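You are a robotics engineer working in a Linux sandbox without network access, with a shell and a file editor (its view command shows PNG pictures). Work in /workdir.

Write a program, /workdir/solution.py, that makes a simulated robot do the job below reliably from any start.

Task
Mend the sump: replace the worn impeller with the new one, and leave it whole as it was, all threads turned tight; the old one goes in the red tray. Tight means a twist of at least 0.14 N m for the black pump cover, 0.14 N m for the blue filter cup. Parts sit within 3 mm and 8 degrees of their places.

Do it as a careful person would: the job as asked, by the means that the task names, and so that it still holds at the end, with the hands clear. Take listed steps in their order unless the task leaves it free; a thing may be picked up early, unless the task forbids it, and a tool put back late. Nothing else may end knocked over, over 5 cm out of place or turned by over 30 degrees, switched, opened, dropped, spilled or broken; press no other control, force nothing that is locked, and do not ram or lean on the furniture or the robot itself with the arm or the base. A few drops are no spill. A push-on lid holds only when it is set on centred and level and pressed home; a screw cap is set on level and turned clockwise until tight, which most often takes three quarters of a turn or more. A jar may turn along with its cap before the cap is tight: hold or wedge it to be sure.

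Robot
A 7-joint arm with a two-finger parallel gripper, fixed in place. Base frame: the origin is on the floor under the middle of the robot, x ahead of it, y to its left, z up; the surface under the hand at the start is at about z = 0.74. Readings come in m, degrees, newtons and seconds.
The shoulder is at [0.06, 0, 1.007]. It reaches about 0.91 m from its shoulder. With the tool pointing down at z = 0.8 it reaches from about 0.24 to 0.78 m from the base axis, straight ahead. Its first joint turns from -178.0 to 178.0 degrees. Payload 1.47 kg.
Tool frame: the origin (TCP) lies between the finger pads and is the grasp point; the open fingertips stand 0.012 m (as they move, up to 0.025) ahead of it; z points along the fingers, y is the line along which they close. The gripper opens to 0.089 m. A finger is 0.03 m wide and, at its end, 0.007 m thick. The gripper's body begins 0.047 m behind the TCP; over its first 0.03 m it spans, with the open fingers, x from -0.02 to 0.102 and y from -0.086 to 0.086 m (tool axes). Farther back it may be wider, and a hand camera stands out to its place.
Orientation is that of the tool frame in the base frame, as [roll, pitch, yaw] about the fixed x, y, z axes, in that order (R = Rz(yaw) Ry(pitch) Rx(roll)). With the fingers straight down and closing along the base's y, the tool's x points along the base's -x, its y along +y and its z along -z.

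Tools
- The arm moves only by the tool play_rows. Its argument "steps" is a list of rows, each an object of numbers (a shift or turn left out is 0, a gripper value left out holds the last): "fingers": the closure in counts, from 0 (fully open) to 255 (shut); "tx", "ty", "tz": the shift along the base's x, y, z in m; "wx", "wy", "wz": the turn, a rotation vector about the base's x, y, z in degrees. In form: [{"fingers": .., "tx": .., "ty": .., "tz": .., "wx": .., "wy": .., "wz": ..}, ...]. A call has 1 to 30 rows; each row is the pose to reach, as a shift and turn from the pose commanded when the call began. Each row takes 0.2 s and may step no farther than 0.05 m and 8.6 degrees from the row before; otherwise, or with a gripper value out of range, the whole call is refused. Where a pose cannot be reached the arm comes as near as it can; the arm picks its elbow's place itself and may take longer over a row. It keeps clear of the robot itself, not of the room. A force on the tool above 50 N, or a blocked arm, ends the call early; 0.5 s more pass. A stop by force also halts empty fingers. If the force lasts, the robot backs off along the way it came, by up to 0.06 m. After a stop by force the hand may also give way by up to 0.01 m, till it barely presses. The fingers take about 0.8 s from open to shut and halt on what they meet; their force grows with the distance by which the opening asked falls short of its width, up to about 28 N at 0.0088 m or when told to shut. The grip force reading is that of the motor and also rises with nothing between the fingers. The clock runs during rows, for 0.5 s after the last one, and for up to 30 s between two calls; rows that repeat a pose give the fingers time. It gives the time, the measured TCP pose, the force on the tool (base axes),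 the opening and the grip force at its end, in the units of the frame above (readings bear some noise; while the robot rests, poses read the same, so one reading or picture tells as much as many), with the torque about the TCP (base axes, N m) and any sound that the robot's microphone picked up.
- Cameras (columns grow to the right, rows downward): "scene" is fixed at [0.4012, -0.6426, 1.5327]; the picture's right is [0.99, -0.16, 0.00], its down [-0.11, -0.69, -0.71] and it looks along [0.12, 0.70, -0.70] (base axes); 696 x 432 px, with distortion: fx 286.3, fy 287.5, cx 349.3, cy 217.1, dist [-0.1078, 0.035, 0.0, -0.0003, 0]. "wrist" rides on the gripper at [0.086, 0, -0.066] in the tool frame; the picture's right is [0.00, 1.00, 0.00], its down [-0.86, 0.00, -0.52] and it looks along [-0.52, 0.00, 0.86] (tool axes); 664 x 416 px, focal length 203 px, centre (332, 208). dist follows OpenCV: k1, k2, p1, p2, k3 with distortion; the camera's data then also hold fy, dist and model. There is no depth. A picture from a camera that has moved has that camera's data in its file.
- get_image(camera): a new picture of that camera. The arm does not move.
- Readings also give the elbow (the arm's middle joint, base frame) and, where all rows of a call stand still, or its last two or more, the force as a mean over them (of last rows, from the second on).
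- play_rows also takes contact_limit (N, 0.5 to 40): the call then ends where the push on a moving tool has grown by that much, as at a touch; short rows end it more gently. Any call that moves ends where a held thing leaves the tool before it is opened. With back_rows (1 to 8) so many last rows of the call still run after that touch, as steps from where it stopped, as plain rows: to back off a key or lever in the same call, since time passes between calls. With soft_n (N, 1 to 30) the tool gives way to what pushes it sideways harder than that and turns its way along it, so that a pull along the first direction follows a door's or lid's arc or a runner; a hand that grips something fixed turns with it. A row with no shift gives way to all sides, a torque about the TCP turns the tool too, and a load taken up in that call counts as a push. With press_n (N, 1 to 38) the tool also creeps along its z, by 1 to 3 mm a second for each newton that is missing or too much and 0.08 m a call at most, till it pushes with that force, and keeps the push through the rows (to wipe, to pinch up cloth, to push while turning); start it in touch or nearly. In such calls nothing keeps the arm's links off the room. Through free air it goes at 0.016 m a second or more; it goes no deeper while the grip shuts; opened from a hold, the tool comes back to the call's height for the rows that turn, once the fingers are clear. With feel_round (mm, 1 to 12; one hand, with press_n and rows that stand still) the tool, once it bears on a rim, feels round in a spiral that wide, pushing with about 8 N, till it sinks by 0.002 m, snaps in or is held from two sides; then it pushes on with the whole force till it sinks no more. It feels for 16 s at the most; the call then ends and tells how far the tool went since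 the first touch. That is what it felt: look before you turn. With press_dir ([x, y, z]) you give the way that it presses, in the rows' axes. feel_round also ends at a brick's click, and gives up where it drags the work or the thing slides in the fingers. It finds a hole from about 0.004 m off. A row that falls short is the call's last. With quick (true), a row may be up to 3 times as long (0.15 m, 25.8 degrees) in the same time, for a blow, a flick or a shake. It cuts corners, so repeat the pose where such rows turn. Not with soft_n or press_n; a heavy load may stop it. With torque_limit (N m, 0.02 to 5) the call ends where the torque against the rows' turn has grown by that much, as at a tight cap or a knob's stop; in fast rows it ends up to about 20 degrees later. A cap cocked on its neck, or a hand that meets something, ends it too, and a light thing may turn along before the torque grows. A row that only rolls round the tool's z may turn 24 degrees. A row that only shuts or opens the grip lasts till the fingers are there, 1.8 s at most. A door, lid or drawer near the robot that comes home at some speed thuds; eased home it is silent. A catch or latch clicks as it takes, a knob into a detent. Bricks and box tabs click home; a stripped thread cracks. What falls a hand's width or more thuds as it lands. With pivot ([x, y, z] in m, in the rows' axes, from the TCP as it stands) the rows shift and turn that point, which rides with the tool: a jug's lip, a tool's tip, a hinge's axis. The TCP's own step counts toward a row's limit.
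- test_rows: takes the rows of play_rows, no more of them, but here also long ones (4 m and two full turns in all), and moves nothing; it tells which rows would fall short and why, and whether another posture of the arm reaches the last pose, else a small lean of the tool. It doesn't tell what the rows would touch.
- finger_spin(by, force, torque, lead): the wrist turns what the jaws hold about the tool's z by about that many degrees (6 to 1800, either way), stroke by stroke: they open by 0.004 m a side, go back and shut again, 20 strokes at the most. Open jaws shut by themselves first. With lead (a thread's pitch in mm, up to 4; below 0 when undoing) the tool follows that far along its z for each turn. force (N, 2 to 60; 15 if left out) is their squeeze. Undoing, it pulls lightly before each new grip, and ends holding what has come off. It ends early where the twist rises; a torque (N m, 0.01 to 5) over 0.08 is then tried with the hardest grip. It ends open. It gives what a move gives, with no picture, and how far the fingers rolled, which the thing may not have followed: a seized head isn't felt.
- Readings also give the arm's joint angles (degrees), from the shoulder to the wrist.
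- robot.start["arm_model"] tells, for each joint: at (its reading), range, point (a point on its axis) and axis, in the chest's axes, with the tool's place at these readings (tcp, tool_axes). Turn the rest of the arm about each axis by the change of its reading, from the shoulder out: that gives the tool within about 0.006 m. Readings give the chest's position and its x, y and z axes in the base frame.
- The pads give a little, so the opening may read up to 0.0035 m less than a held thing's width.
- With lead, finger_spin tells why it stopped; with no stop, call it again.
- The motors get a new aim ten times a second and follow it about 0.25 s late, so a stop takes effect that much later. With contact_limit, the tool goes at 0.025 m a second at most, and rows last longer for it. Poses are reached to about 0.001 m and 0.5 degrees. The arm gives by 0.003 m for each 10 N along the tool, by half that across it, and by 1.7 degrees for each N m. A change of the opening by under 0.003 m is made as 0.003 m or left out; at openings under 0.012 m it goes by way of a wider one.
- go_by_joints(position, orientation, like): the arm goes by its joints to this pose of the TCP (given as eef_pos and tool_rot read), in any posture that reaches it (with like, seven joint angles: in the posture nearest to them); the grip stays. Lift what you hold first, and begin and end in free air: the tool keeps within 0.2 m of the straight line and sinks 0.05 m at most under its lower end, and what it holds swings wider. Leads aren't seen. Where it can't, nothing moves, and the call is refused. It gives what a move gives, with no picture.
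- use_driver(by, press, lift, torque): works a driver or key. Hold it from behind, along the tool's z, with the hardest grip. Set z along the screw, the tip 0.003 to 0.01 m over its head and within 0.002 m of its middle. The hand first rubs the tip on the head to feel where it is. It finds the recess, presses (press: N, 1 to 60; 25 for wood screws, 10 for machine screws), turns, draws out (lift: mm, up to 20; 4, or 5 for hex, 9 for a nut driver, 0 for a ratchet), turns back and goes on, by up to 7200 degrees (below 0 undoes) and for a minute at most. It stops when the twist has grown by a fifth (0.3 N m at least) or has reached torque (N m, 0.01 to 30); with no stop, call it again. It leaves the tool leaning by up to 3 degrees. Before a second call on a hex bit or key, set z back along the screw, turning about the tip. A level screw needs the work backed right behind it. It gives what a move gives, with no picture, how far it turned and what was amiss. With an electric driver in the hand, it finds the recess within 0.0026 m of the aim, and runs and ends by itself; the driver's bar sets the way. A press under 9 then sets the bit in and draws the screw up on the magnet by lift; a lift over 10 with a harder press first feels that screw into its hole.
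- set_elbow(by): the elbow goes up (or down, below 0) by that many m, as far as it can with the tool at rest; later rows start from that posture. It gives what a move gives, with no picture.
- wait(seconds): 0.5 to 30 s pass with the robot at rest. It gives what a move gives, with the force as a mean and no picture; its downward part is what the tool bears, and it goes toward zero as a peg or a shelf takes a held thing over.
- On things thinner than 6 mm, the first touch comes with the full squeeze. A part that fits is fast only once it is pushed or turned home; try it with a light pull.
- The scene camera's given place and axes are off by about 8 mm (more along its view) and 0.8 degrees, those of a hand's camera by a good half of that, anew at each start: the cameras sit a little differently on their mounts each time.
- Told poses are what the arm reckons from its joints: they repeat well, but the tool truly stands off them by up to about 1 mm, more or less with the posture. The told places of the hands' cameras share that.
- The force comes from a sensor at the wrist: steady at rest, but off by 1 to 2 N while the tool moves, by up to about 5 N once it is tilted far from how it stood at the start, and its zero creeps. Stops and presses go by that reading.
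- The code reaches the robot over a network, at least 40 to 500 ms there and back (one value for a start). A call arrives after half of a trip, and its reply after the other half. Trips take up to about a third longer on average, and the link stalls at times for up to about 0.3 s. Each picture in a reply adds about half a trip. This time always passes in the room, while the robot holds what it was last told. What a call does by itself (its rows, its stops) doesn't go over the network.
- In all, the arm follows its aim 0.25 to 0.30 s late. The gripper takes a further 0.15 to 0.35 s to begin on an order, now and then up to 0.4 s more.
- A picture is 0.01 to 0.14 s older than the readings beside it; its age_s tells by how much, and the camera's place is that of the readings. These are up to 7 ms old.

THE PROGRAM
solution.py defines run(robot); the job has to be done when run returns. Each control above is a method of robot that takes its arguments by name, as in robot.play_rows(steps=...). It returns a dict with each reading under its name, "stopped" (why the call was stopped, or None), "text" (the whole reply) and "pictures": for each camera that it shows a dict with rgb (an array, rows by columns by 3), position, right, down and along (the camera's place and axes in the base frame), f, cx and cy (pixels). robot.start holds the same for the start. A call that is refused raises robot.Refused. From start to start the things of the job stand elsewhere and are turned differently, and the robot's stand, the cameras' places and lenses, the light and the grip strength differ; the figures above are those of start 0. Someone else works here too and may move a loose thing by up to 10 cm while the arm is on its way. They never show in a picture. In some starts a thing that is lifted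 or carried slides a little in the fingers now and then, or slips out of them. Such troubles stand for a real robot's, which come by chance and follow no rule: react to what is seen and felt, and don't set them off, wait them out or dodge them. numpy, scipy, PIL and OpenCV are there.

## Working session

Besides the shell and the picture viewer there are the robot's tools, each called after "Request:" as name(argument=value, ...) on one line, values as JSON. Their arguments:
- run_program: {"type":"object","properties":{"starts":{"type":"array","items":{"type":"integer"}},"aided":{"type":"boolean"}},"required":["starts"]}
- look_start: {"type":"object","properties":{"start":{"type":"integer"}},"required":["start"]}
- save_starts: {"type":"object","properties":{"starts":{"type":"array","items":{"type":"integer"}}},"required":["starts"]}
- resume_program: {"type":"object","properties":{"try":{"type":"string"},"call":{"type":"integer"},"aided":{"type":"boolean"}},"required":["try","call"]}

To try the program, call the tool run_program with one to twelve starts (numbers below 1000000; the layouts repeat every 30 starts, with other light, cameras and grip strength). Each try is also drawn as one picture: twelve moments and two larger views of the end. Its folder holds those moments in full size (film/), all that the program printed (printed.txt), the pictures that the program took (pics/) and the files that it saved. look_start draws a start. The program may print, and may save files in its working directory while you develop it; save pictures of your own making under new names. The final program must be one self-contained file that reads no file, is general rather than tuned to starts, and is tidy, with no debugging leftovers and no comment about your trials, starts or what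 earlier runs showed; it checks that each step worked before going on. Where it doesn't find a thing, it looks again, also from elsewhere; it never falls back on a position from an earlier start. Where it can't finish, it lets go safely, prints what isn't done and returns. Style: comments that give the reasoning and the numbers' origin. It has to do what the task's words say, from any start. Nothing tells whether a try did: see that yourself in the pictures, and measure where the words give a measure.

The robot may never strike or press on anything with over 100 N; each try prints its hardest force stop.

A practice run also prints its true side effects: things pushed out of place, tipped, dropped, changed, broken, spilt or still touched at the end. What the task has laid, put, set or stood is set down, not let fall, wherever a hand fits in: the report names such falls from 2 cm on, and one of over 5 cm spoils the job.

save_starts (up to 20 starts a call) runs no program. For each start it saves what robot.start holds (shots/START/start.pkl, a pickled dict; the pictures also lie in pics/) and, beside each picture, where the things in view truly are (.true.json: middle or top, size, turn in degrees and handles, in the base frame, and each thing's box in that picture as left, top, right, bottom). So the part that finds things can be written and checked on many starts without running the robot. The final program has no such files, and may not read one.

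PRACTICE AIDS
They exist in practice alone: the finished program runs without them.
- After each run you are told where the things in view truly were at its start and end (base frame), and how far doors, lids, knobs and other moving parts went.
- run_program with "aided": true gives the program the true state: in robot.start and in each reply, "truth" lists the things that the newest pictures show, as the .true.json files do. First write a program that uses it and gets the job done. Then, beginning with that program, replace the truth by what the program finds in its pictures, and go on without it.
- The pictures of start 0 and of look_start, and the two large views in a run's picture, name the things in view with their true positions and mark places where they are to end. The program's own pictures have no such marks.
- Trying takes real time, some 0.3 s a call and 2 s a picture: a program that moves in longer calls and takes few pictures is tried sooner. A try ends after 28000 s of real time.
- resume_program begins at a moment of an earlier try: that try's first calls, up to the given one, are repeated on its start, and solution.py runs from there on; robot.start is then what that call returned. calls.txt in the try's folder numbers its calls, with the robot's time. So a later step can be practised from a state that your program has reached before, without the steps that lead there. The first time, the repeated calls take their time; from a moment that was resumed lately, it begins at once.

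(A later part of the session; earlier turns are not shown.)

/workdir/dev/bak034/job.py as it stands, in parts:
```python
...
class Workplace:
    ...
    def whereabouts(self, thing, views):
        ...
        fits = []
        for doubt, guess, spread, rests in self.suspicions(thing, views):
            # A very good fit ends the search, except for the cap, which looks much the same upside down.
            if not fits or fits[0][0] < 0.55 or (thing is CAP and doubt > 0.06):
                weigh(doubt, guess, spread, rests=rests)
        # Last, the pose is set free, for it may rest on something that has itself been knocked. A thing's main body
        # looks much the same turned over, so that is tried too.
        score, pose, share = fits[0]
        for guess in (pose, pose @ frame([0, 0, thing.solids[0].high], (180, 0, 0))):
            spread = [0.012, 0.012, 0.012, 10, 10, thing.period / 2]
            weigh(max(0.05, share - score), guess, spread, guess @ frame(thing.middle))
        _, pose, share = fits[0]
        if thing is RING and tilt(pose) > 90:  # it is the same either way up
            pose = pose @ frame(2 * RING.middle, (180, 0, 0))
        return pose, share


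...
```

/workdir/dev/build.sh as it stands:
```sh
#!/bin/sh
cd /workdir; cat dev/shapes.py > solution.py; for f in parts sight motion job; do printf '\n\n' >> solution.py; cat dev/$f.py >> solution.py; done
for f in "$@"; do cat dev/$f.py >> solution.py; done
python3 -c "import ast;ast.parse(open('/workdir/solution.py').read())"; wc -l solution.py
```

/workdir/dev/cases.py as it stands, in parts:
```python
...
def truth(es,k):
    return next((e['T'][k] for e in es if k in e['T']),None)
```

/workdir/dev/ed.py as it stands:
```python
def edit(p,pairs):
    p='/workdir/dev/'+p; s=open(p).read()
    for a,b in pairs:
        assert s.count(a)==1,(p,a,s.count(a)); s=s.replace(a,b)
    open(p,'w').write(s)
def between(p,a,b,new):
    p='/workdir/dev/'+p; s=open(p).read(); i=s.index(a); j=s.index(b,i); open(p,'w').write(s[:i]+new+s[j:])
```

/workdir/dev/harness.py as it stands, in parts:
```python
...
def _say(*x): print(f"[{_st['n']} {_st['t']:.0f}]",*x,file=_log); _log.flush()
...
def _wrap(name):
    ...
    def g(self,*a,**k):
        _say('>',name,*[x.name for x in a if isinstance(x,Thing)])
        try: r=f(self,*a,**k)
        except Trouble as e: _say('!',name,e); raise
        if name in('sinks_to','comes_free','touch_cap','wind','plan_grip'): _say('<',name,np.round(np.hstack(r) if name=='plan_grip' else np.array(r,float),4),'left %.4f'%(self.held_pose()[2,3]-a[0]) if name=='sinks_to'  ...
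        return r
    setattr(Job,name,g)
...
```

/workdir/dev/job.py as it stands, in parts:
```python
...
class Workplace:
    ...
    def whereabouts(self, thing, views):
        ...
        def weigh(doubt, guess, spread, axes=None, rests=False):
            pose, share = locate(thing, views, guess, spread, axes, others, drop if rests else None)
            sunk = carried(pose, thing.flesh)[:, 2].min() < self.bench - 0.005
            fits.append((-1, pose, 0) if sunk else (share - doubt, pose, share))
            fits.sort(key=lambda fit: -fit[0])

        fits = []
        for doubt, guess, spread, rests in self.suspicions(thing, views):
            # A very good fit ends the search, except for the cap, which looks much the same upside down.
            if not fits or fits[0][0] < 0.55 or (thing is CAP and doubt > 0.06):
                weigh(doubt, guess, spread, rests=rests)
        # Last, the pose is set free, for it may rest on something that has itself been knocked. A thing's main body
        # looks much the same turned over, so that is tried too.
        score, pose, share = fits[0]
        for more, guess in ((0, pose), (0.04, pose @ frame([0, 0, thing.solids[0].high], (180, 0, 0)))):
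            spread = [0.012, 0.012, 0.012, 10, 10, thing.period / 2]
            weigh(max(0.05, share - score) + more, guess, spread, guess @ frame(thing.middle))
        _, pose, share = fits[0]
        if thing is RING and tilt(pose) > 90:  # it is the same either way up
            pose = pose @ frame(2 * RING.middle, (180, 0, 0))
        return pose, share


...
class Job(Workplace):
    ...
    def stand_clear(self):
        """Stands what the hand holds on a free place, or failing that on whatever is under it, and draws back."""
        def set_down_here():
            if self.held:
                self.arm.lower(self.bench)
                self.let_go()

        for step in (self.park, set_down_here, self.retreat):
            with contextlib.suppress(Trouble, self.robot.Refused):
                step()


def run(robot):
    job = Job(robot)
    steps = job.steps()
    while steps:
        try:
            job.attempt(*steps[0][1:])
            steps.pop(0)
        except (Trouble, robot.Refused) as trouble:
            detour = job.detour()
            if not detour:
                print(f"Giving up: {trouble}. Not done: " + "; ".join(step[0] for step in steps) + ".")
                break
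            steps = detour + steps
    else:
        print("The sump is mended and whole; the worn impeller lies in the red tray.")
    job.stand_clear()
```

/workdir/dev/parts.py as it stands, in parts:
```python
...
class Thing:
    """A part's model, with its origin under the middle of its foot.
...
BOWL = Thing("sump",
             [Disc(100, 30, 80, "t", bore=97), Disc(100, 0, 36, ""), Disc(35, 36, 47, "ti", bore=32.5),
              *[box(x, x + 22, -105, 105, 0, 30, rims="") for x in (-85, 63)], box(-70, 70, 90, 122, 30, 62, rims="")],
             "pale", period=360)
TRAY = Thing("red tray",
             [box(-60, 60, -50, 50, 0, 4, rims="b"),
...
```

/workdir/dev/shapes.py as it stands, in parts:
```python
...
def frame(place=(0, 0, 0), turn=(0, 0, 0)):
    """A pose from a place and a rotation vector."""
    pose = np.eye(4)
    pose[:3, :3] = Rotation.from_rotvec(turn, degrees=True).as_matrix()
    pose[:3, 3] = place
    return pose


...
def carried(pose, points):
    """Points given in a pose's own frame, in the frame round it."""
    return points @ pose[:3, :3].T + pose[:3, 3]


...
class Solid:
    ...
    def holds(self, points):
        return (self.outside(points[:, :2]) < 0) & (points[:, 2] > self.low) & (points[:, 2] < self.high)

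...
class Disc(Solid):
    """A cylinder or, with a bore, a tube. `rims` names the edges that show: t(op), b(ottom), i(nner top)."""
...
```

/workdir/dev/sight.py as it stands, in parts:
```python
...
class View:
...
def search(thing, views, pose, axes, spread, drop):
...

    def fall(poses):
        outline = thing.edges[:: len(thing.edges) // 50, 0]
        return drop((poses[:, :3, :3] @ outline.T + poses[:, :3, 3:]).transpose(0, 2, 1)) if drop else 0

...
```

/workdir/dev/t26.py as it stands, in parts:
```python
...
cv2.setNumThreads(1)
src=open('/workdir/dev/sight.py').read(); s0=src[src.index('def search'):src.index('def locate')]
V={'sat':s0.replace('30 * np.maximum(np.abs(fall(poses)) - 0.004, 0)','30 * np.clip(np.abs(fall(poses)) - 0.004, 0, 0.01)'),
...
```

```bash
cd /workdir; python3 - <<'EOF'
exec(open('dev/ed.py').read())
edit('job.py',[('''        for more, guess in ((0, pose), (0.04, pose @ frame([0, 0, thing.solids[0].high], (180, 0, 0)))):
            spread = [0.012, 0.012, 0.012, 10, 10, thing.period / 2]
            weigh(max(0.05, share - score) + more, guess, spread, guess @ frame(thing.middle))''',
'''        for guess in (pose, pose @ frame([0, 0, thing.solids[0].high], (180, 0, 0))):
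            spread = [0.012, 0.012, 0.012, 10, 10, thing.period / 2]
            weigh(max(0.05, share - score), guess, spread, guess @ frame(thing.middle))'''),
('''            sunk = carried(pose, thing.flesh)[:, 2].min() < self.bench - 0.005
''','''            points = carried(pose, thing.flesh) - self.places[BOWL][:3, 3]
            sunk = points[:, 2].min() < -0.005 or UNDERSIDE.holds(points).any()
''')])
edit('parts.py',[('''TRAY = Thing("red tray",''','''UNDERSIDE = Disc(92, 29, 32)  # of the bowl's floor, through which nothing can reach
TRAY = Thing("red tray",''')])
EOF
sh dev/build.sh
cat > dev/t28.py <<'EOF'
exec(open("/workdir/dev/t24.py").read().split("if __name__")[0])
C=[c for c in C if np.linalg.norm(np.array(truth(c[2],c[1])['centre'][:2])-c[2][0]['places']['sump'][:2,3])<.14 and c[1] not in('arm','screen')]
if __name__=='__main__':
    with mp.Pool(2) as P: R=P.map(one,range(len(C)),1)
    print(len(R),sum(x[0] for x in R),'mean s',np.mean([x[1] for x in R]))
    for x in R:
        if x[2]: print(x[2])
EOF
time python3 dev/t28.py 033 035
```

```text
1628 solution.py
46 43 mean s 15.79823669143345
033_start58 cap T [0.623, -0.24, 0.828] t90 from last 0.01 | new q0.31 err 3 t53 | old False q0.41
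033_start59 worn T [0.679, -0.208, 0.795] t15 from last 0.01 | new q0.16 err 45 t0 | old False q0.22
035_start46 cover T [0.641, -0.339, 0.814] t97 from last 0.04 | new q0.23 err 9 t100 | old False q0.28
real	7m15.471s
user	13m50.005s
sys	0m2.763s
```

```bash
cd /workdir; awk 'length>120' solution.py; sh dev/build.sh harness drops; cat dev/sum.sh dev/last.sh; ls runs | tail -14
```

```text
1696 solution.py
#!/bin/sh
# short digest of a batch: dev/sum.sh 025
for d in /workdir/runs/$1_*; do echo "== $(basename $d)"; grep -h " ! \|left the tool\|out of reach\|blocked\|thud\|crack" $d/events.txt | cut -c1-170 | head -${2:-8}; done
#!/bin/sh
# events after the last drop, condensed
f=/workdir/runs/$1/events.txt; n=$(grep -n "DROP\|{.*left the tool" $f | tail -1 | cut -d: -f1)
tail -n +$n $f | grep -v "${3:-3 sp 0.13\|3 sp 0.003\|3 sp 0.05\|3 sp 0.07\|3 sp 0.02\|3 sp 0.01[358]\|3 sp 0.04}\|> plan\|> put_on\|> take_off" | sed "s/ d \[[^]]*\]//; s/; the commanded pose.*\[\]//; s/{'contact_limit': 3.5}//; s/ [0-9.]*s$//; s/   */ /g" | cut -c1-150 | head -${2:-20}
034_start70
034_start71
035_start42
035_start43
035_start44
035_start45
035_start46
035_start52
035_start53
035_start55
035_start56
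035_start57
035_start58
035_start59
```

Request:
run_program(starts=[45,46,52,53,55,57,59,41], aided=true)

```text
start 45: the program ran to its end; ended at 1341 s after 616 calls; force stops 0; side effects: none; picture: runs/036_start45/film.png
truly, at the start (base frame, m): new impeller middle [0.4, -0.283, 0.752], turned -55.0 degrees; steel screen middle [0.65, -0.26, 0.821], turned -90.0 degrees; yellow bearing ring middle [0.65, -0.26, 0.85], turned -90.0 degrees; grey spray arm middle [0.65, -0.26, 0.864], turned -90.0 degrees; black pump cover middle [0.65, -0.26, 0.83], turned -90.0 degrees; blue filter cup middle [0.584, -0.26, 0.805], turned -90.0 degrees; red hub cap middle [0.65, -0.26, 0.882], turned -90.0 degrees; sump tray top [0.76, 0.04, 0.744], turned -90.0 degrees
truly, at the end (base frame, m): steel screen middle [0.65, -0.261, 0.821], turned -90.0 degrees; grey spray arm middle [0.65, -0.261, 0.864], turned 90.0 degrees; black pump cover middle [0.65, -0.26, 0.83], turned -88.0 degrees; blue filter cup middle [0.584, -0.26, 0.805], turned -89.0 degrees; red hub cap middle [0.65, -0.26, 0.882], turned -91.0 degrees; worn impeller middle [0.75, 0.03, 0.756], turned -37.0 degrees; sump tray top [0.76, 0.04, 0.744], turned -90.0 degrees; red tray middle [0.76, 0.04, 0.752], turned -90.0 degrees
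The worn impeller left the fingers.
The new impeller left the fingers.
Trouble: the new impeller has moved.
The black pump cover is tight: 0.26 N m after 355 degrees.
The blue filter cup is tight: 0.26 N m after 358 degrees.
The yellow bearing ring left the fingers.
The grey spray arm left the fingers.
The grey spray arm left the fingers.
The sump is mended and whole; the worn impeller lies in the red tray.

start 46: the program crashed; ended at 121 s after 49 calls; force stops 0; side effects: sump clip is still touched; picture: runs/036_start46/film.png
truly, at the start (base frame, m): new impeller middle [0.446, -0.429, 0.752], turned 65.0 degrees; steel screen middle [0.65, -0.36, 0.821], turned -90.0 degrees; yellow bearing ring middle [0.65, -0.36, 0.85], turned -90.0 degrees; grey spray arm middle [0.65, -0.36, 0.864], turned -90.0 degrees; black pump cover middle [0.65, -0.36, 0.83], turned -90.0 degrees; blue filter cup middle [0.584, -0.36, 0.805], turned -90.0 degrees; red hub cap middle [0.65, -0.36, 0.882], turned -90.0 degrees; sump tray top [0.76, -0.06, 0.744], turned -90.0 degrees
truly, at the end (base frame, m): new impeller middle [0.446, -0.429, 0.752], turned 65.0 degrees; steel screen middle [0.65, -0.36, 0.821], turned -90.0 degrees; yellow bearing ring middle [0.65, -0.36, 0.85], turned -90.0 degrees; grey spray arm middle [0.65, -0.36, 0.864], turned -90.0 degrees; black pump cover middle [0.65, -0.36, 0.83], turned -90.0 degrees; blue filter cup middle [0.584, -0.36, 0.805], turned -90.0 degrees; red hub cap middle [0.43, -0.301, 0.778], turned 107.0 degrees; sump tray top [0.76, -0.06, 0.744], turned -90.0 degrees; red tray middle [0.76, -0.06, 0.752], turned -90.0 degrees
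, in <module>
  File "solution.py", line 1670, in run
    try: _run(_Spy(robot))
         ~~~~^^^^^^^^^^^^^
  File "solution.py", line 1618, in run
    job.attempt(*steps[0][1:])
    ~~~~~~~~~~~^^^^^^^^^^^^^^^
  File "solution.py", line 1589, in attempt
    step(*things)
    ~~~~^^^^^^^^^
  File "solution.py", line 1659, in g
    try: r=f(self,*a,**k)
           ~^^^^^^^^^^^^^
  File "solution.py", line 1491, in take_off
    self.pick(thing)
    ~~~~~~~~~^^^^^^^
  File "solution.py", line 1352, in pick
    self.park()
    ~~~~~~~~~^^
  File "solution.py", line 1328, in park
    self.set_down(self.bench)
    ~~~~~~~~~~~~~^^^^^^^^^^^^
  File "solution.py", line 1299, in set_down
    play = 0.006 if self.check_hold() else 0.015
                    ~~~~~~~~~~~~~~~^^
  File "solution.py", line 1266, in check_hold
    pose, share = locate(self.held_look, [view], view.tool @ self.in_hand, [0.01, 0.001, 0.012, 1.5, 8, 10], pads)
                  ~~~~~~^^^^^^^^^^^^^^^^^^^^^^^^^^^^^^^^^^^^^^^^^^^^^^^^^^^^^^^^^^^^^^^^^^^^^^^^^^^^^^^^^^^^^^^^^^
  File "solution.py", line 1652, in locate
    t0=time.time(); p,q=_locate(thing,views,pose,spread,axes,others,drop); T=_st['truth'].get(thing.name); c=carried(p,thing.middle)
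                        ~~~~~~~^^^^^^^^^^^^^^^^^^^^^^^^^^^^^^^^^^^^^^^^^^
  File "solution.py", line 547, in locate
    fits = map(polish, [np.zeros(6), *search(thing, views, pose, axes, spread, drop)])
                                      ~~~~~~^^^^^^^^^^^^^^^^^^^^^^^^^^^^^^^^^^^^^^^^
  File "solution.py", line 508, in search
    x = x[np.argsort(-rate(x, 2.5, 60))[: max(24, count // 200)]]
                      ~~~~^^^^^^^^^^^^
  File "solution.py", line 502, in rate
    return in_batches(lambda poses: np.mean([view.rate(thing, poses, blur, detail) for view in views], axis=0)
                      - 30 * np.clip(np.abs(fall(poses)) - 0.004, 0, 0.01), x)
  File "solution.py", line 495, in in_batches
    return np.concatenate([measure(varied(pose, axes, some)) for some in np.array_split(x, len(x) // 4000 + 1)])
                           ~~~~~~~^^^^^^^^^^^^^^^^^^^^^^^^^^
  File "solution.py", line 503, in <lambda>
    - 30 * np.clip(np.abs(fall(poses)) - 0.004, 0, 0.01), x)
                          ~~~~^^^^^^^
  File "solution.py", line 498, in fall
    outline = thing.edges[:: len(thing.edges) // 50, 0]
              ~~~~~~~~~~~^^^^^^^^^^^^^^^^^^^^^^^^^^^^^^
ValueError: slice step cannot be zero

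start 52: the program crashed; ended at 1868 s after 790 calls; force stops 0; side effects: sump clip is still touched; picture: runs/036_start52/film.png
truly, at the start (base frame, m): new impeller middle [0.525, -0.487, 0.752], turned -107.0 degrees; steel screen middle [0.65, -0.31, 0.821], turned -90.0 degrees; yellow bearing ring middle [0.65, -0.31, 0.85], turned -90.0 degrees; grey spray arm middle [0.65, -0.31, 0.864], turned -90.0 degrees; black pump cover middle [0.65, -0.31, 0.83], turned -90.0 degrees; blue filter cup middle [0.584, -0.31, 0.805], turned -90.0 degrees; red hub cap middle [0.65, -0.31, 0.882], turned -90.0 degrees; sump tray top [0.76, -0.01, 0.744], turned -90.0 degrees
truly, at the end (base frame, m): steel screen middle [0.651, -0.31, 0.821], turned -90.0 degrees; yellow bearing ring middle [0.65, -0.31, 0.85], turned -70.0 degrees; grey spray arm middle [0.65, -0.311, 0.864], turned 90.0 degrees; black pump cover middle [0.65, -0.31, 0.83], turned -91.0 degrees; blue filter cup middle [0.584, -0.31, 0.805], turned -90.0 degrees; red hub cap middle [0.489, -0.153, 0.772], turned -43.0 degrees; worn impeller middle [0.761, -0.011, 0.756], turned 0.0 degrees; sump tray top [0.76, -0.01, 0.744], turned -90.0 degrees; red tray middle [0.76, -0.01, 0.752], turned -90.0 degrees
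tion.py", line 1618, in run
    job.attempt(*steps[0][1:])
    ~~~~~~~~~~~^^^^^^^^^^^^^^^
  File "solution.py", line 1589, in attempt
    step(*things)
    ~~~~^^^^^^^^^
  File "solution.py", line 1659, in g
    try: r=f(self,*a,**k)
           ~^^^^^^^^^^^^^
  File "solution.py", line 1551, in press_cap
    self.put_on(CAP)
    ~~~~~~~~~~~^^^^^
  File "solution.py", line 1659, in g
    try: r=f(self,*a,**k)
           ~^^^^^^^^^^^^^
  File "solution.py", line 1522, in put_on
    self.pick(thing)
    ~~~~~~~~~^^^^^^^
  File "solution.py", line 1352, in pick
    self.park()
    ~~~~~~~~~^^
  File "solution.py", line 1328, in park
    self.set_down(self.bench)
    ~~~~~~~~~~~~~^^^^^^^^^^^^
  File "solution.py", line 1299, in set_down
    play = 0.006 if self.check_hold() else 0.015
                    ~~~~~~~~~~~~~~~^^
  File "solution.py", line 1266, in check_hold
    pose, share = locate(self.held_look, [view], view.tool @ self.in_hand, [0.01, 0.001, 0.012, 1.5, 8, 10], pads)
                  ~~~~~~^^^^^^^^^^^^^^^^^^^^^^^^^^^^^^^^^^^^^^^^^^^^^^^^^^^^^^^^^^^^^^^^^^^^^^^^^^^^^^^^^^^^^^^^^^
  File "solution.py", line 1652, in locate
    t0=time.time(); p,q=_locate(thing,views,pose,spread,axes,others,drop); T=_st['truth'].get(thing.name); c=carried(p,thing.middle)
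                        ~~~~~~~^^^^^^^^^^^^^^^^^^^^^^^^^^^^^^^^^^^^^^^^^^
  File "solution.py", line 547, in locate
    fits = map(polish, [np.zeros(6), *search(thing, views, pose, axes, spread, drop)])
                                      ~~~~~~^^^^^^^^^^^^^^^^^^^^^^^^^^^^^^^^^^^^^^^^
  File "solution.py", line 508, in search
    x = x[np.argsort(-rate(x, 2.5, 60))[: max(24, count // 200)]]
                      ~~~~^^^^^^^^^^^^
  File "solution.py", line 502, in rate
    return in_batches(lambda poses: np.mean([view.rate(thing, poses, blur, detail) for view in views], axis=0)
                      - 30 * np.clip(np.abs(fall(poses)) - 0.004, 0, 0.01), x)
  File "solution.py", line 495, in in_batches
    return np.concatenate([measure(varied(pose, axes, some)) for some in np.array_split(x, len(x) // 4000 + 1)])
                           ~~~~~~~^^^^^^^^^^^^^^^^^^^^^^^^^^
  File "solution.py", line 503, in <lambda>
    - 30 * np.clip(np.abs(fall(poses)) - 0.004, 0, 0.01), x)
                          ~~~~^^^^^^^
  File "solution.py", line 498, in fall
    outline = thing.edges[:: len(thing.edges) // 50, 0]
              ~~~~~~~~~~~^^^^^^^^^^^^^^^^^^^^^^^^^^^^^^
ValueError: slice step cannot be zero

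start 53: the program ran to its end; ended at 1698 s after 772 calls; force stops 0; side effects: none; picture: runs/036_start53/film.png
truly, at the start (base frame, m): new impeller middle [0.485, -0.537, 0.752], turned 166.0 degrees; steel screen middle [0.65, -0.36, 0.821], turned -90.0 degrees; grey spray arm middle [0.65, -0.36, 0.864], turned -90.0 degrees; black pump cover middle [0.65, -0.36, 0.83], turned -90.0 degrees; blue filter cup middle [0.584, -0.36, 0.805], turned -90.0 degrees; red hub cap middle [0.65, -0.36, 0.882], turned -90.0 degrees; sump tray top [0.76, -0.06, 0.744], turned -90.0 degrees
truly, at the end (base frame, m): steel screen middle [0.651, -0.36, 0.821], turned -90.0 degrees; grey spray arm middle [0.65, -0.361, 0.864], turned -90.0 degrees; blue filter cup middle [0.584, -0.36, 0.805], turned -89.0 degrees; red hub cap middle [0.65, -0.36, 0.882], turned -90.0 degrees; worn impeller middle [0.762, -0.059, 0.756], turned -5.0 degrees; sump tray top [0.76, -0.061, 0.744], turned -90.0 degrees; red tray middle [0.76, -0.061, 0.752], turned -90.0 degrees
The yellow bearing ring left the fingers.
The blue filter cup left the fingers.
The black pump cover left the fingers.
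The new impeller left the fingers.
The black pump cover left the fingers.
The black pump cover is tight: 0.26 N m after 356 degrees.
The blue filter cup left the fingers.
The blue filter cup is tight: 0.26 N m after 355 degrees.
The yellow bearing ring left the fingers.
The grey spray arm left the fingers.
The sump is mended and whole; the worn impeller lies in the red tray.

start 55: the program ran to its end; ended at 1105 s after 552 calls; force stops 0; side effects: none; picture: runs/036_start55/film.png
truly, at the start (base frame, m): new impeller middle [0.499, -0.407, 0.752], turned -35.0 degrees; steel screen middle [0.65, -0.26, 0.821], turned -90.0 degrees; yellow bearing ring middle [0.65, -0.26, 0.85], turned -90.0 degrees; grey spray arm middle [0.65, -0.26, 0.864], turned -90.0 degrees; black pump cover middle [0.65, -0.26, 0.83], turned -90.0 degrees; blue filter cup middle [0.584, -0.26, 0.805], turned -90.0 degrees; red hub cap middle [0.65, -0.26, 0.882], turned -90.0 degrees; sump tray top [0.76, 0.04, 0.744], turned -90.0 degrees
truly, at the end (base frame, m): steel screen middle [0.65, -0.26, 0.821], turned -90.0 degrees; grey spray arm middle [0.65, -0.26, 0.864], turned -91.0 degrees; black pump cover middle [0.65, -0.26, 0.83], turned 124.0 degrees; blue filter cup middle [0.584, -0.26, 0.805], turned -93.0 degrees; red hub cap middle [0.65, -0.26, 0.882], turned -90.0 degrees; worn impeller middle [0.76, 0.041, 0.756], turned 3.0 degrees; sump tray top [0.76, 0.04, 0.744], turned -90.0 degrees; red tray middle [0.76, 0.04, 0.752], turned -90.0 degrees
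The new impeller left the fingers.
Trouble: the black pump cover has moved.
The black pump cover left the fingers.
The black pump cover is tight: 0.26 N m after 358 degrees.
The steel screen left the fingers.
The blue filter cup is tight: 0.35 N m after 359 degrees.
The red hub cap left the fingers.
The sump is mended and whole; the worn impeller lies in the red tray.

start 57: the program ran to its end; ended at 1455 s after 679 calls; force stops 0; side effects: none; picture: runs/036_start57/film.png
truly, at the start (base frame, m): new impeller middle [0.496, -0.268, 0.752], turned -174.0 degrees; steel screen middle [0.65, -0.26, 0.821], turned -90.0 degrees; yellow bearing ring middle [0.65, -0.26, 0.85], turned -90.0 degrees; grey spray arm middle [0.65, -0.26, 0.864], turned -90.0 degrees; black pump cover middle [0.65, -0.26, 0.83], turned -90.0 degrees; blue filter cup middle [0.584, -0.26, 0.805], turned -90.0 degrees; red hub cap middle [0.65, -0.26, 0.882], turned -90.0 degrees; sump tray top [0.76, 0.04, 0.744], turned -90.0 degrees
truly, at the end (base frame, m): steel screen middle [0.65, -0.26, 0.821], turned -90.0 degrees; grey spray arm middle [0.65, -0.26, 0.864], turned -90.0 degrees; black pump cover middle [0.65, -0.26, 0.83], turned -165.0 degrees; blue filter cup middle [0.584, -0.26, 0.805], turned -94.0 degrees; red hub cap middle [0.65, -0.26, 0.882], turned -91.0 degrees; worn impeller middle [0.758, 0.041, 0.756], turned 3.0 degrees; sump tray top [0.76, 0.04, 0.744], turned -90.0 degrees; red tray middle [0.76, 0.04, 0.752], turned -90.0 degrees
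The black pump cover left the fingers.
The new impeller left the fingers.
The black pump cover left the fingers.
The black pump cover is tight: 0.26 N m after 356 degrees.
The steel screen left the fingers.
The blue filter cup left the fingers.
The blue filter cup is tight: 0.32 N m after 361 degrees.
The yellow bearing ring left the fingers.
The sump is mended and whole; the worn impeller lies in the red tray.

start 59: the program crashed; ended at 863 s after 400 calls; force stops 0; side effects: sump impeller is still touched; picture: runs/036_start59/film.png
truly, at the start (base frame, m): new impeller middle [0.547, -0.399, 0.752], turned 177.0 degrees; steel screen middle [0.65, -0.26, 0.821], turned -90.0 degrees; yellow bearing ring middle [0.65, -0.26, 0.85], turned -90.0 degrees; grey spray arm middle [0.65, -0.26, 0.864], turned -90.0 degrees; black pump cover middle [0.65, -0.26, 0.83], turned -90.0 degrees; blue filter cup middle [0.584, -0.26, 0.805], turned -90.0 degrees; red hub cap middle [0.65, -0.26, 0.882], turned -90.0 degrees; sump tray top [0.76, 0.04, 0.744], turned -90.0 degrees
truly, at the end (base frame, m): new impeller middle [0.381, -0.081, 0.778], turned 91.0 degrees; steel screen middle [0.481, 0.08, 0.749], turned -90.0 degrees; yellow bearing ring middle [0.63, 0.051, 0.746], turned -57.0 degrees; grey spray arm middle [0.425, -0.321, 0.748], turned -89.0 degrees; black pump cover middle [0.31, -0.421, 0.794], turned -92.0 degrees; blue filter cup middle [0.321, -0.272, 0.769], turned -90.0 degrees; red hub cap middle [0.498, -0.091, 0.748], turned -89.0 degrees; worn impeller middle [0.759, 0.04, 0.756], turned 4.0 degrees; sump tray top [0.76, 0.04, 0.744], turned -90.0 degrees; red tray middle [0.76, 0.04, 0.752], turned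 -90.0 degrees
74, in <module>
  File "solution.py", line 1670, in run
    try: _run(_Spy(robot))
         ~~~~^^^^^^^^^^^^^
  File "solution.py", line 1618, in run
    job.attempt(*steps[0][1:])
    ~~~~~~~~~~~^^^^^^^^^^^^^^^
  File "solution.py", line 1589, in attempt
    step(*things)
    ~~~~^^^^^^^^^
  File "solution.py", line 1659, in g
    try: r=f(self,*a,**k)
           ~^^^^^^^^^^^^^
  File "solution.py", line 1522, in put_on
    self.pick(thing)
    ~~~~~~~~~^^^^^^^
  File "solution.py", line 1352, in pick
    self.park()
    ~~~~~~~~~^^
  File "solution.py", line 1328, in park
    self.set_down(self.bench)
    ~~~~~~~~~~~~~^^^^^^^^^^^^
  File "solution.py", line 1299, in set_down
    play = 0.006 if self.check_hold() else 0.015
                    ~~~~~~~~~~~~~~~^^
  File "solution.py", line 1266, in check_hold
    pose, share = locate(self.held_look, [view], view.tool @ self.in_hand, [0.01, 0.001, 0.012, 1.5, 8, 10], pads)
                  ~~~~~~^^^^^^^^^^^^^^^^^^^^^^^^^^^^^^^^^^^^^^^^^^^^^^^^^^^^^^^^^^^^^^^^^^^^^^^^^^^^^^^^^^^^^^^^^^
  File "solution.py", line 1652, in locate
    t0=time.time(); p,q=_locate(thing,views,pose,spread,axes,others,drop); T=_st['truth'].get(thing.name); c=carried(p,thing.middle)
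                        ~~~~~~~^^^^^^^^^^^^^^^^^^^^^^^^^^^^^^^^^^^^^^^^^^
  File "solution.py", line 547, in locate
    fits = map(polish, [np.zeros(6), *search(thing, views, pose, axes, spread, drop)])
                                      ~~~~~~^^^^^^^^^^^^^^^^^^^^^^^^^^^^^^^^^^^^^^^^
  File "solution.py", line 508, in search
    x = x[np.argsort(-rate(x, 2.5, 60))[: max(24, count // 200)]]
                      ~~~~^^^^^^^^^^^^
  File "solution.py", line 502, in rate
    return in_batches(lambda poses: np.mean([view.rate(thing, poses, blur, detail) for view in views], axis=0)
                      - 30 * np.clip(np.abs(fall(poses)) - 0.004, 0, 0.01), x)
  File "solution.py", line 495, in in_batches
    return np.concatenate([measure(varied(pose, axes, some)) for some in np.array_split(x, len(x) // 4000 + 1)])
                           ~~~~~~~^^^^^^^^^^^^^^^^^^^^^^^^^^
  File "solution.py", line 503, in <lambda>
    - 30 * np.clip(np.abs(fall(poses)) - 0.004, 0, 0.01), x)
                          ~~~~^^^^^^^
  File "solution.py", line 498, in fall
    outline = thing.edges[:: len(thing.edges) // 50, 0]
              ~~~~~~~~~~~^^^^^^^^^^^^^^^^^^^^^^^^^^^^^^
ValueError: slice step cannot be zero

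start 41: the program crashed; ended at 1742 s after 734 calls; force stops 0; side effects: sump clip is still touched; picture: runs/036_start41/film.png
truly, at the start (base frame, m): new impeller middle [0.473, -0.306, 0.752], turned 13.0 degrees; steel screen middle [0.65, -0.31, 0.821], turned -90.0 degrees; yellow bearing ring middle [0.65, -0.31, 0.85], turned -90.0 degrees; grey spray arm middle [0.65, -0.31, 0.864], turned -90.0 degrees; black pump cover middle [0.65, -0.31, 0.83], turned -90.0 degrees; blue filter cup middle [0.584, -0.31, 0.805], turned -90.0 degrees; red hub cap middle [0.65, -0.31, 0.882], turned -90.0 degrees; sump tray top [0.76, -0.01, 0.744], turned -90.0 degrees
truly, at the end (base frame, m): steel screen middle [0.65, -0.31, 0.821], turned -90.0 degrees; yellow bearing ring middle [0.65, -0.311, 0.85], turned -94.0 degrees; grey spray arm middle [0.65, -0.311, 0.864], turned -91.0 degrees; black pump cover middle [0.65, -0.31, 0.83], turned -81.0 degrees; blue filter cup middle [0.584, -0.31, 0.805], turned -87.0 degrees; red hub cap middle [0.649, -0.311, 0.906], turned -91.0 degrees; worn impeller middle [0.76, -0.011, 0.756], turned -120.0 degrees; sump tray top [0.76, -0.01, 0.744], turned -90.0 degrees; red tray middle [0.76, -0.01, 0.752], turned -90.0 degrees; sump leaflet middle [0.901, -0.628, 0.873], turned -91.0 degrees
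 in _run_module_as_main
  File "<frozen runpy>", line 88, in _run_code
  File "solution.py", line 1670, in run
    try: _run(_Spy(robot))
         ~~~~^^^^^^^^^^^^^
  File "solution.py", line 1618, in run
    job.attempt(*steps[0][1:])
    ~~~~~~~~~~~^^^^^^^^^^^^^^^
  File "solution.py", line 1589, in attempt
    step(*things)
    ~~~~^^^^^^^^^
  File "solution.py", line 1659, in g
    try: r=f(self,*a,**k)
           ~^^^^^^^^^^^^^
  File "solution.py", line 1551, in press_cap
    self.put_on(CAP)
    ~~~~~~~~~~~^^^^^
  File "solution.py", line 1659, in g
    try: r=f(self,*a,**k)
           ~^^^^^^^^^^^^^
  File "solution.py", line 1530, in put_on
    if not self.check_hold():
           ~~~~~~~~~~~~~~~^^
  File "solution.py", line 1266, in check_hold
    pose, share = locate(self.held_look, [view], view.tool @ self.in_hand, [0.01, 0.001, 0.012, 1.5, 8, 10], pads)
                  ~~~~~~^^^^^^^^^^^^^^^^^^^^^^^^^^^^^^^^^^^^^^^^^^^^^^^^^^^^^^^^^^^^^^^^^^^^^^^^^^^^^^^^^^^^^^^^^^
  File "solution.py", line 1652, in locate
    t0=time.time(); p,q=_locate(thing,views,pose,spread,axes,others,drop); T=_st['truth'].get(thing.name); c=carried(p,thing.middle)
                        ~~~~~~~^^^^^^^^^^^^^^^^^^^^^^^^^^^^^^^^^^^^^^^^^^
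  File "solution.py", line 547, in locate
    fits = map(polish, [np.zeros(6), *search(thing, views, pose, axes, spread, drop)])
                                      ~~~~~~^^^^^^^^^^^^^^^^^^^^^^^^^^^^^^^^^^^^^^^^
  File "solution.py", line 508, in search
    x = x[np.argsort(-rate(x, 2.5, 60))[: max(24, count // 200)]]
                      ~~~~^^^^^^^^^^^^
  File "solution.py", line 502, in rate
    return in_batches(lambda poses: np.mean([view.rate(thing, poses, blur, detail) for view in views], axis=0)
                      - 30 * np.clip(np.abs(fall(poses)) - 0.004, 0, 0.01), x)
  File "solution.py", line 495, in in_batches
    return np.concatenate([measure(varied(pose, axes, some)) for some in np.array_split(x, len(x) // 4000 + 1)])
                           ~~~~~~~^^^^^^^^^^^^^^^^^^^^^^^^^^
  File "solution.py", line 503, in <lambda>
    - 30 * np.clip(np.abs(fall(poses)) - 0.004, 0, 0.01), x)
                          ~~~~^^^^^^^
  File "solution.py", line 498, in fall
    outline = thing.edges[:: len(thing.edges) // 50, 0]
              ~~~~~~~~~~~^^^^^^^^^^^^^^^^^^^^^^^^^^^^^^
ValueError: slice step cannot be zero
```

```bash
cd /workdir; python3 - <<'EOF'
exec(open('dev/ed.py').read())
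edit('sight.py',[('''    def fall(poses):
        outline = thing.edges[:: len(thing.edges) // 50, 0]
''','''    def fall(poses):
        outline = thing.edges[:: max(1, len(thing.edges) // 50), 0]
''')])
edit('job.py',[('''            with contextlib.suppress(Trouble, self.robot.Refused):
                step()
''','''            with contextlib.suppress(Exception):
                step()
'''),
('''        except (Trouble, robot.Refused) as trouble:
            detour = job.detour()
''','''        except Exception as trouble:  # whatever it is, the hand still has to let go safely
            detour = job.detour()
''')])
s=open('dev/harness.py').read()
s=s.replace("        except Trouble as e: _say('!',name,e); raise\n","        except Trouble as e: _say('!',name,e); raise\n        except Exception as e: _say('! BUG',traceback.format_exc()); print('BUG',repr(e)); raise\n")
open('dev/harness.py','w').write(s)
EOF
sh dev/build.sh harness drops; sh dev/sum.sh 036 30 | cut -c1-140
```

```text
1697 solution.py
== 036_start41
[92 173] ! DROP blue filter cup fall 0.050 [-0.15  -0.088  0.031]
[92 173] ! take_off forced
[121 292] ! take_off the fingers met something on their way to the blue filter cup
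[134 349] ! take_off the fingers met something on their way to the blue filter cup
[245 641] ! DROP black pump cover fall 0.045 [-0.171 -0.117  0.058]
[245 641] ! take_off forced
[287 739] ! DROP worn impeller fall 0.015 [0.035 0.094 0.095]
[287 739] ! discard forced
[380 1005] ! DROP new impeller fall 0.015 [0.    0.    0.062]
[380 1005] ! put_on forced
[494 1216] ! DROP steel screen fall 0.015 [-0.143  0.315  0.015]
[494 1216] ! put_on forced
[534 1299] ! DROP blue filter cup fall 0.045 [-0.131 -0.068  0.065]
[534 1299] ! put_on forced
[639 1548] ! DROP yellow bearing ring fall 0.038 [-0.009  0.051  0.143]
[639 1548] ! put_on forced
[717 1690] ! DROP red hub cap fall 0.015 [ 0.    -0.     0.158]
[717 1690] ! put_on forced
[717 1690] ! press_cap forced
== 036_start45
[161 322] ! DROP worn impeller fall 0.033 [0.023 0.066 0.095]
[161 322] ! discard forced
[217 462] ! DROP new impeller fall 0.015 [-0.077 -0.007  0.095]
[217 462] ! put_on forced
[254 556] ! put_on the new impeller has moved
[440 911] ! DROP yellow bearing ring fall 0.026 [ 0.    -0.     0.158]
[440 911] ! put_on forced
[484 993] ! DROP grey spray arm fall 0.015 [0.    0.    0.158]
[484 993] ! put_on forced
[555 1222]     {} row 8: the held thing left the tool; the commanded pose is n [] [0.4977, -0.0843, 0.812] [0.5, 1.0, -1.1]
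[555 1222] ! put_on stopped in row 8: the held thing left the tool; the commanded pose is now the measured one
== 036_start46
[30 57]     {} row 15: the held thing left the tool; the commanded pose is  [] [0.4297, -0.3101, 0.7926] [0.2, -0.3, -0.2]
[30 57] ! take_off stopped in row 15: the held thing left the tool; the commanded pose is now the measured one
== 036_start52
[63 128] ! DROP yellow bearing ring fall 0.065 [-0.029  0.165  0.045]
[63 128] ! take_off forced
[110 220] ! DROP blue filter cup fall 0.020 [-0.073  0.019  0.095]
[110 220] ! take_off forced
[146 298] ! DROP steel screen fall 0.015 [-0.015  0.057  0.158]
[146 298] ! take_off forced
[172 381] ! take_off something is in the way under the steel screen
[221 479] ! DROP black pump cover fall 0.029 [-0.054  0.023  0.095]
[221 479] ! take_off forced
[267 610] ! DROP worn impeller fall 0.016 [0.089 0.244 0.042]
[267 610] ! discard forced
[307 713] ! DROP new impeller fall 0.035 [-0.093 -0.13   0.065]
[307 713] ! put_on forced
[317 736] ! put_on the new impeller has moved
[370 843] ! DROP black pump cover fall 0.015 [-0.199  0.084  0.032]
[370 843] ! put_on forced
[477 1062] ! DROP steel screen fall 0.037 [-0.019  0.117  0.147]
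[477 1062] ! put_on forced
[550 1245] ! DROP blue filter cup fall 0.015 [-0.161  0.205  0.015]
[550 1245] ! put_on forced
[648 1456] ! DROP yellow bearing ring fall 0.039 [-0.03   0.241  0.045]
[648 1456] ! put_on forced
[686 1532] ! DROP grey spray arm fall 0.031 [-0.047 -0.023  0.155]
[686 1532] ! put_on forced
[773 1811] ! DROP red hub cap fall 0.017 [-0.059  0.05   0.127]
[773 1811] ! put_on forced
[773 1811] ! press_cap forced
== 036_start53
[79 137] ! DROP yellow bearing ring fall 0.068 [-0.012  0.055  0.128]
[79 137] ! take_off forced
[151 269] ! DROP blue filter cup fall 0.062 [-0.138  0.103  0.032]
[151 269] ! take_off forced
[263 549] ! DROP black pump cover fall 0.025 [-0.021  0.53   0.025]
[263 549] ! take_off forced
[325 679] ! DROP new impeller fall 0.080 [-0.092 -0.099  0.095]
[325 679] ! put_on forced
[363 754] ! DROP black pump cover fall 0.015 [-0.004  0.098  0.095]
[363 754] ! put_on forced
[541 1191] ! DROP blue filter cup fall 0.015 [-0.152  0.172  0.015]
[541 1191] ! put_on forced
[618 1328] ! DROP yellow bearing ring fall 0.095 [-0.023  0.101  0.095]
[618 1328] ! put_on forced
[687 1493] ! DROP grey spray arm fall 0.042 [-0.018 -0.     0.158]
[687 1493] ! put_on forced
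== 036_start55
[190 380] ! DROP new impeller fall 0.015 [-0.125 -0.121  0.045]
[190 380] ! put_on forced
[225 447] ! put_on the black pump cover has moved
[243 485] ! DROP black pump cover fall 0.015 [-0.078 -0.087  0.095]
[243 485] ! put_on forced
[357 741] ! DROP steel screen fall 0.054 [-0.    -0.     0.158]
[357 741] ! put_on forced
[507 1008] ! DROP red hub cap fall 0.015 [-0.204  0.047  0.015]
[507 1008] ! put_on forced
[507 1008] ! press_cap forced
== 036_start57
[144 278] ! DROP black pump cover fall 0.059 [-0.141 -0.104  0.072]
[144 278] ! take_off forced
[233 460] ! DROP new impeller fall 0.015 [-0.     0.     0.062]
[233 460] ! put_on forced
[299 602] ! DROP black pump cover fall 0.015 [-0.046 -0.035  0.095]
[299 602] ! put_on forced
[408 870]     {} row 6: the held thing left the tool; the commanded pose is n [] [0.5136, -0.0035, 0.8016] [0.9, 0.6, 1.2]
[408 870] ! put_on stopped in row 6: the held thing left the tool; the commanded pose is now the measured one
[491 1134] ! DROP blue filter cup fall 0.017 [-0.16  -0.128  0.021]
[491 1134] ! put_on forced
[582 1287] ! DROP yellow bearing ring fall 0.080 [-0.027  0.118  0.095]
[582 1287] ! put_on forced
== 036_start59
[31 58] ! DROP red hub cap fall 0.025 [-0.149  0.17   0.025]
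[31 58] ! take_off forced
[81 163] ! DROP yellow bearing ring fall 0.025 [-0.049  0.22   0.025]
[81 163] ! take_off forced
[128 245] ! DROP blue filter cup fall 0.054 [-0.143  0.003  0.08 ]
[128 245] ! take_off forced
[185 382] ! DROP steel screen fall 0.015 [-0.048  0.096  0.158]
[185 382] ! take_off forced
[257 536] ! DROP black pump cover fall 0.062 [-0.16  -0.076  0.062]
[257 536] ! take_off forced
[275 575]     {} row 4: the held thing left the tool; the commanded pose is n [] [0.4927, -0.3556, 0.8519] [0.6, -0.1, 0.2]
[275 575] ! take_off stopped in row 4: the held thing left the tool; the commanded pose is now the measured one
[322 672] ! DROP worn impeller fall 0.018 [0.021 0.057 0.095]
[322 672] ! discard forced
[382 802] ! DROP new impeller fall 0.033 [-0.019 -0.025  0.062]
[382 802] ! put_on forced
```

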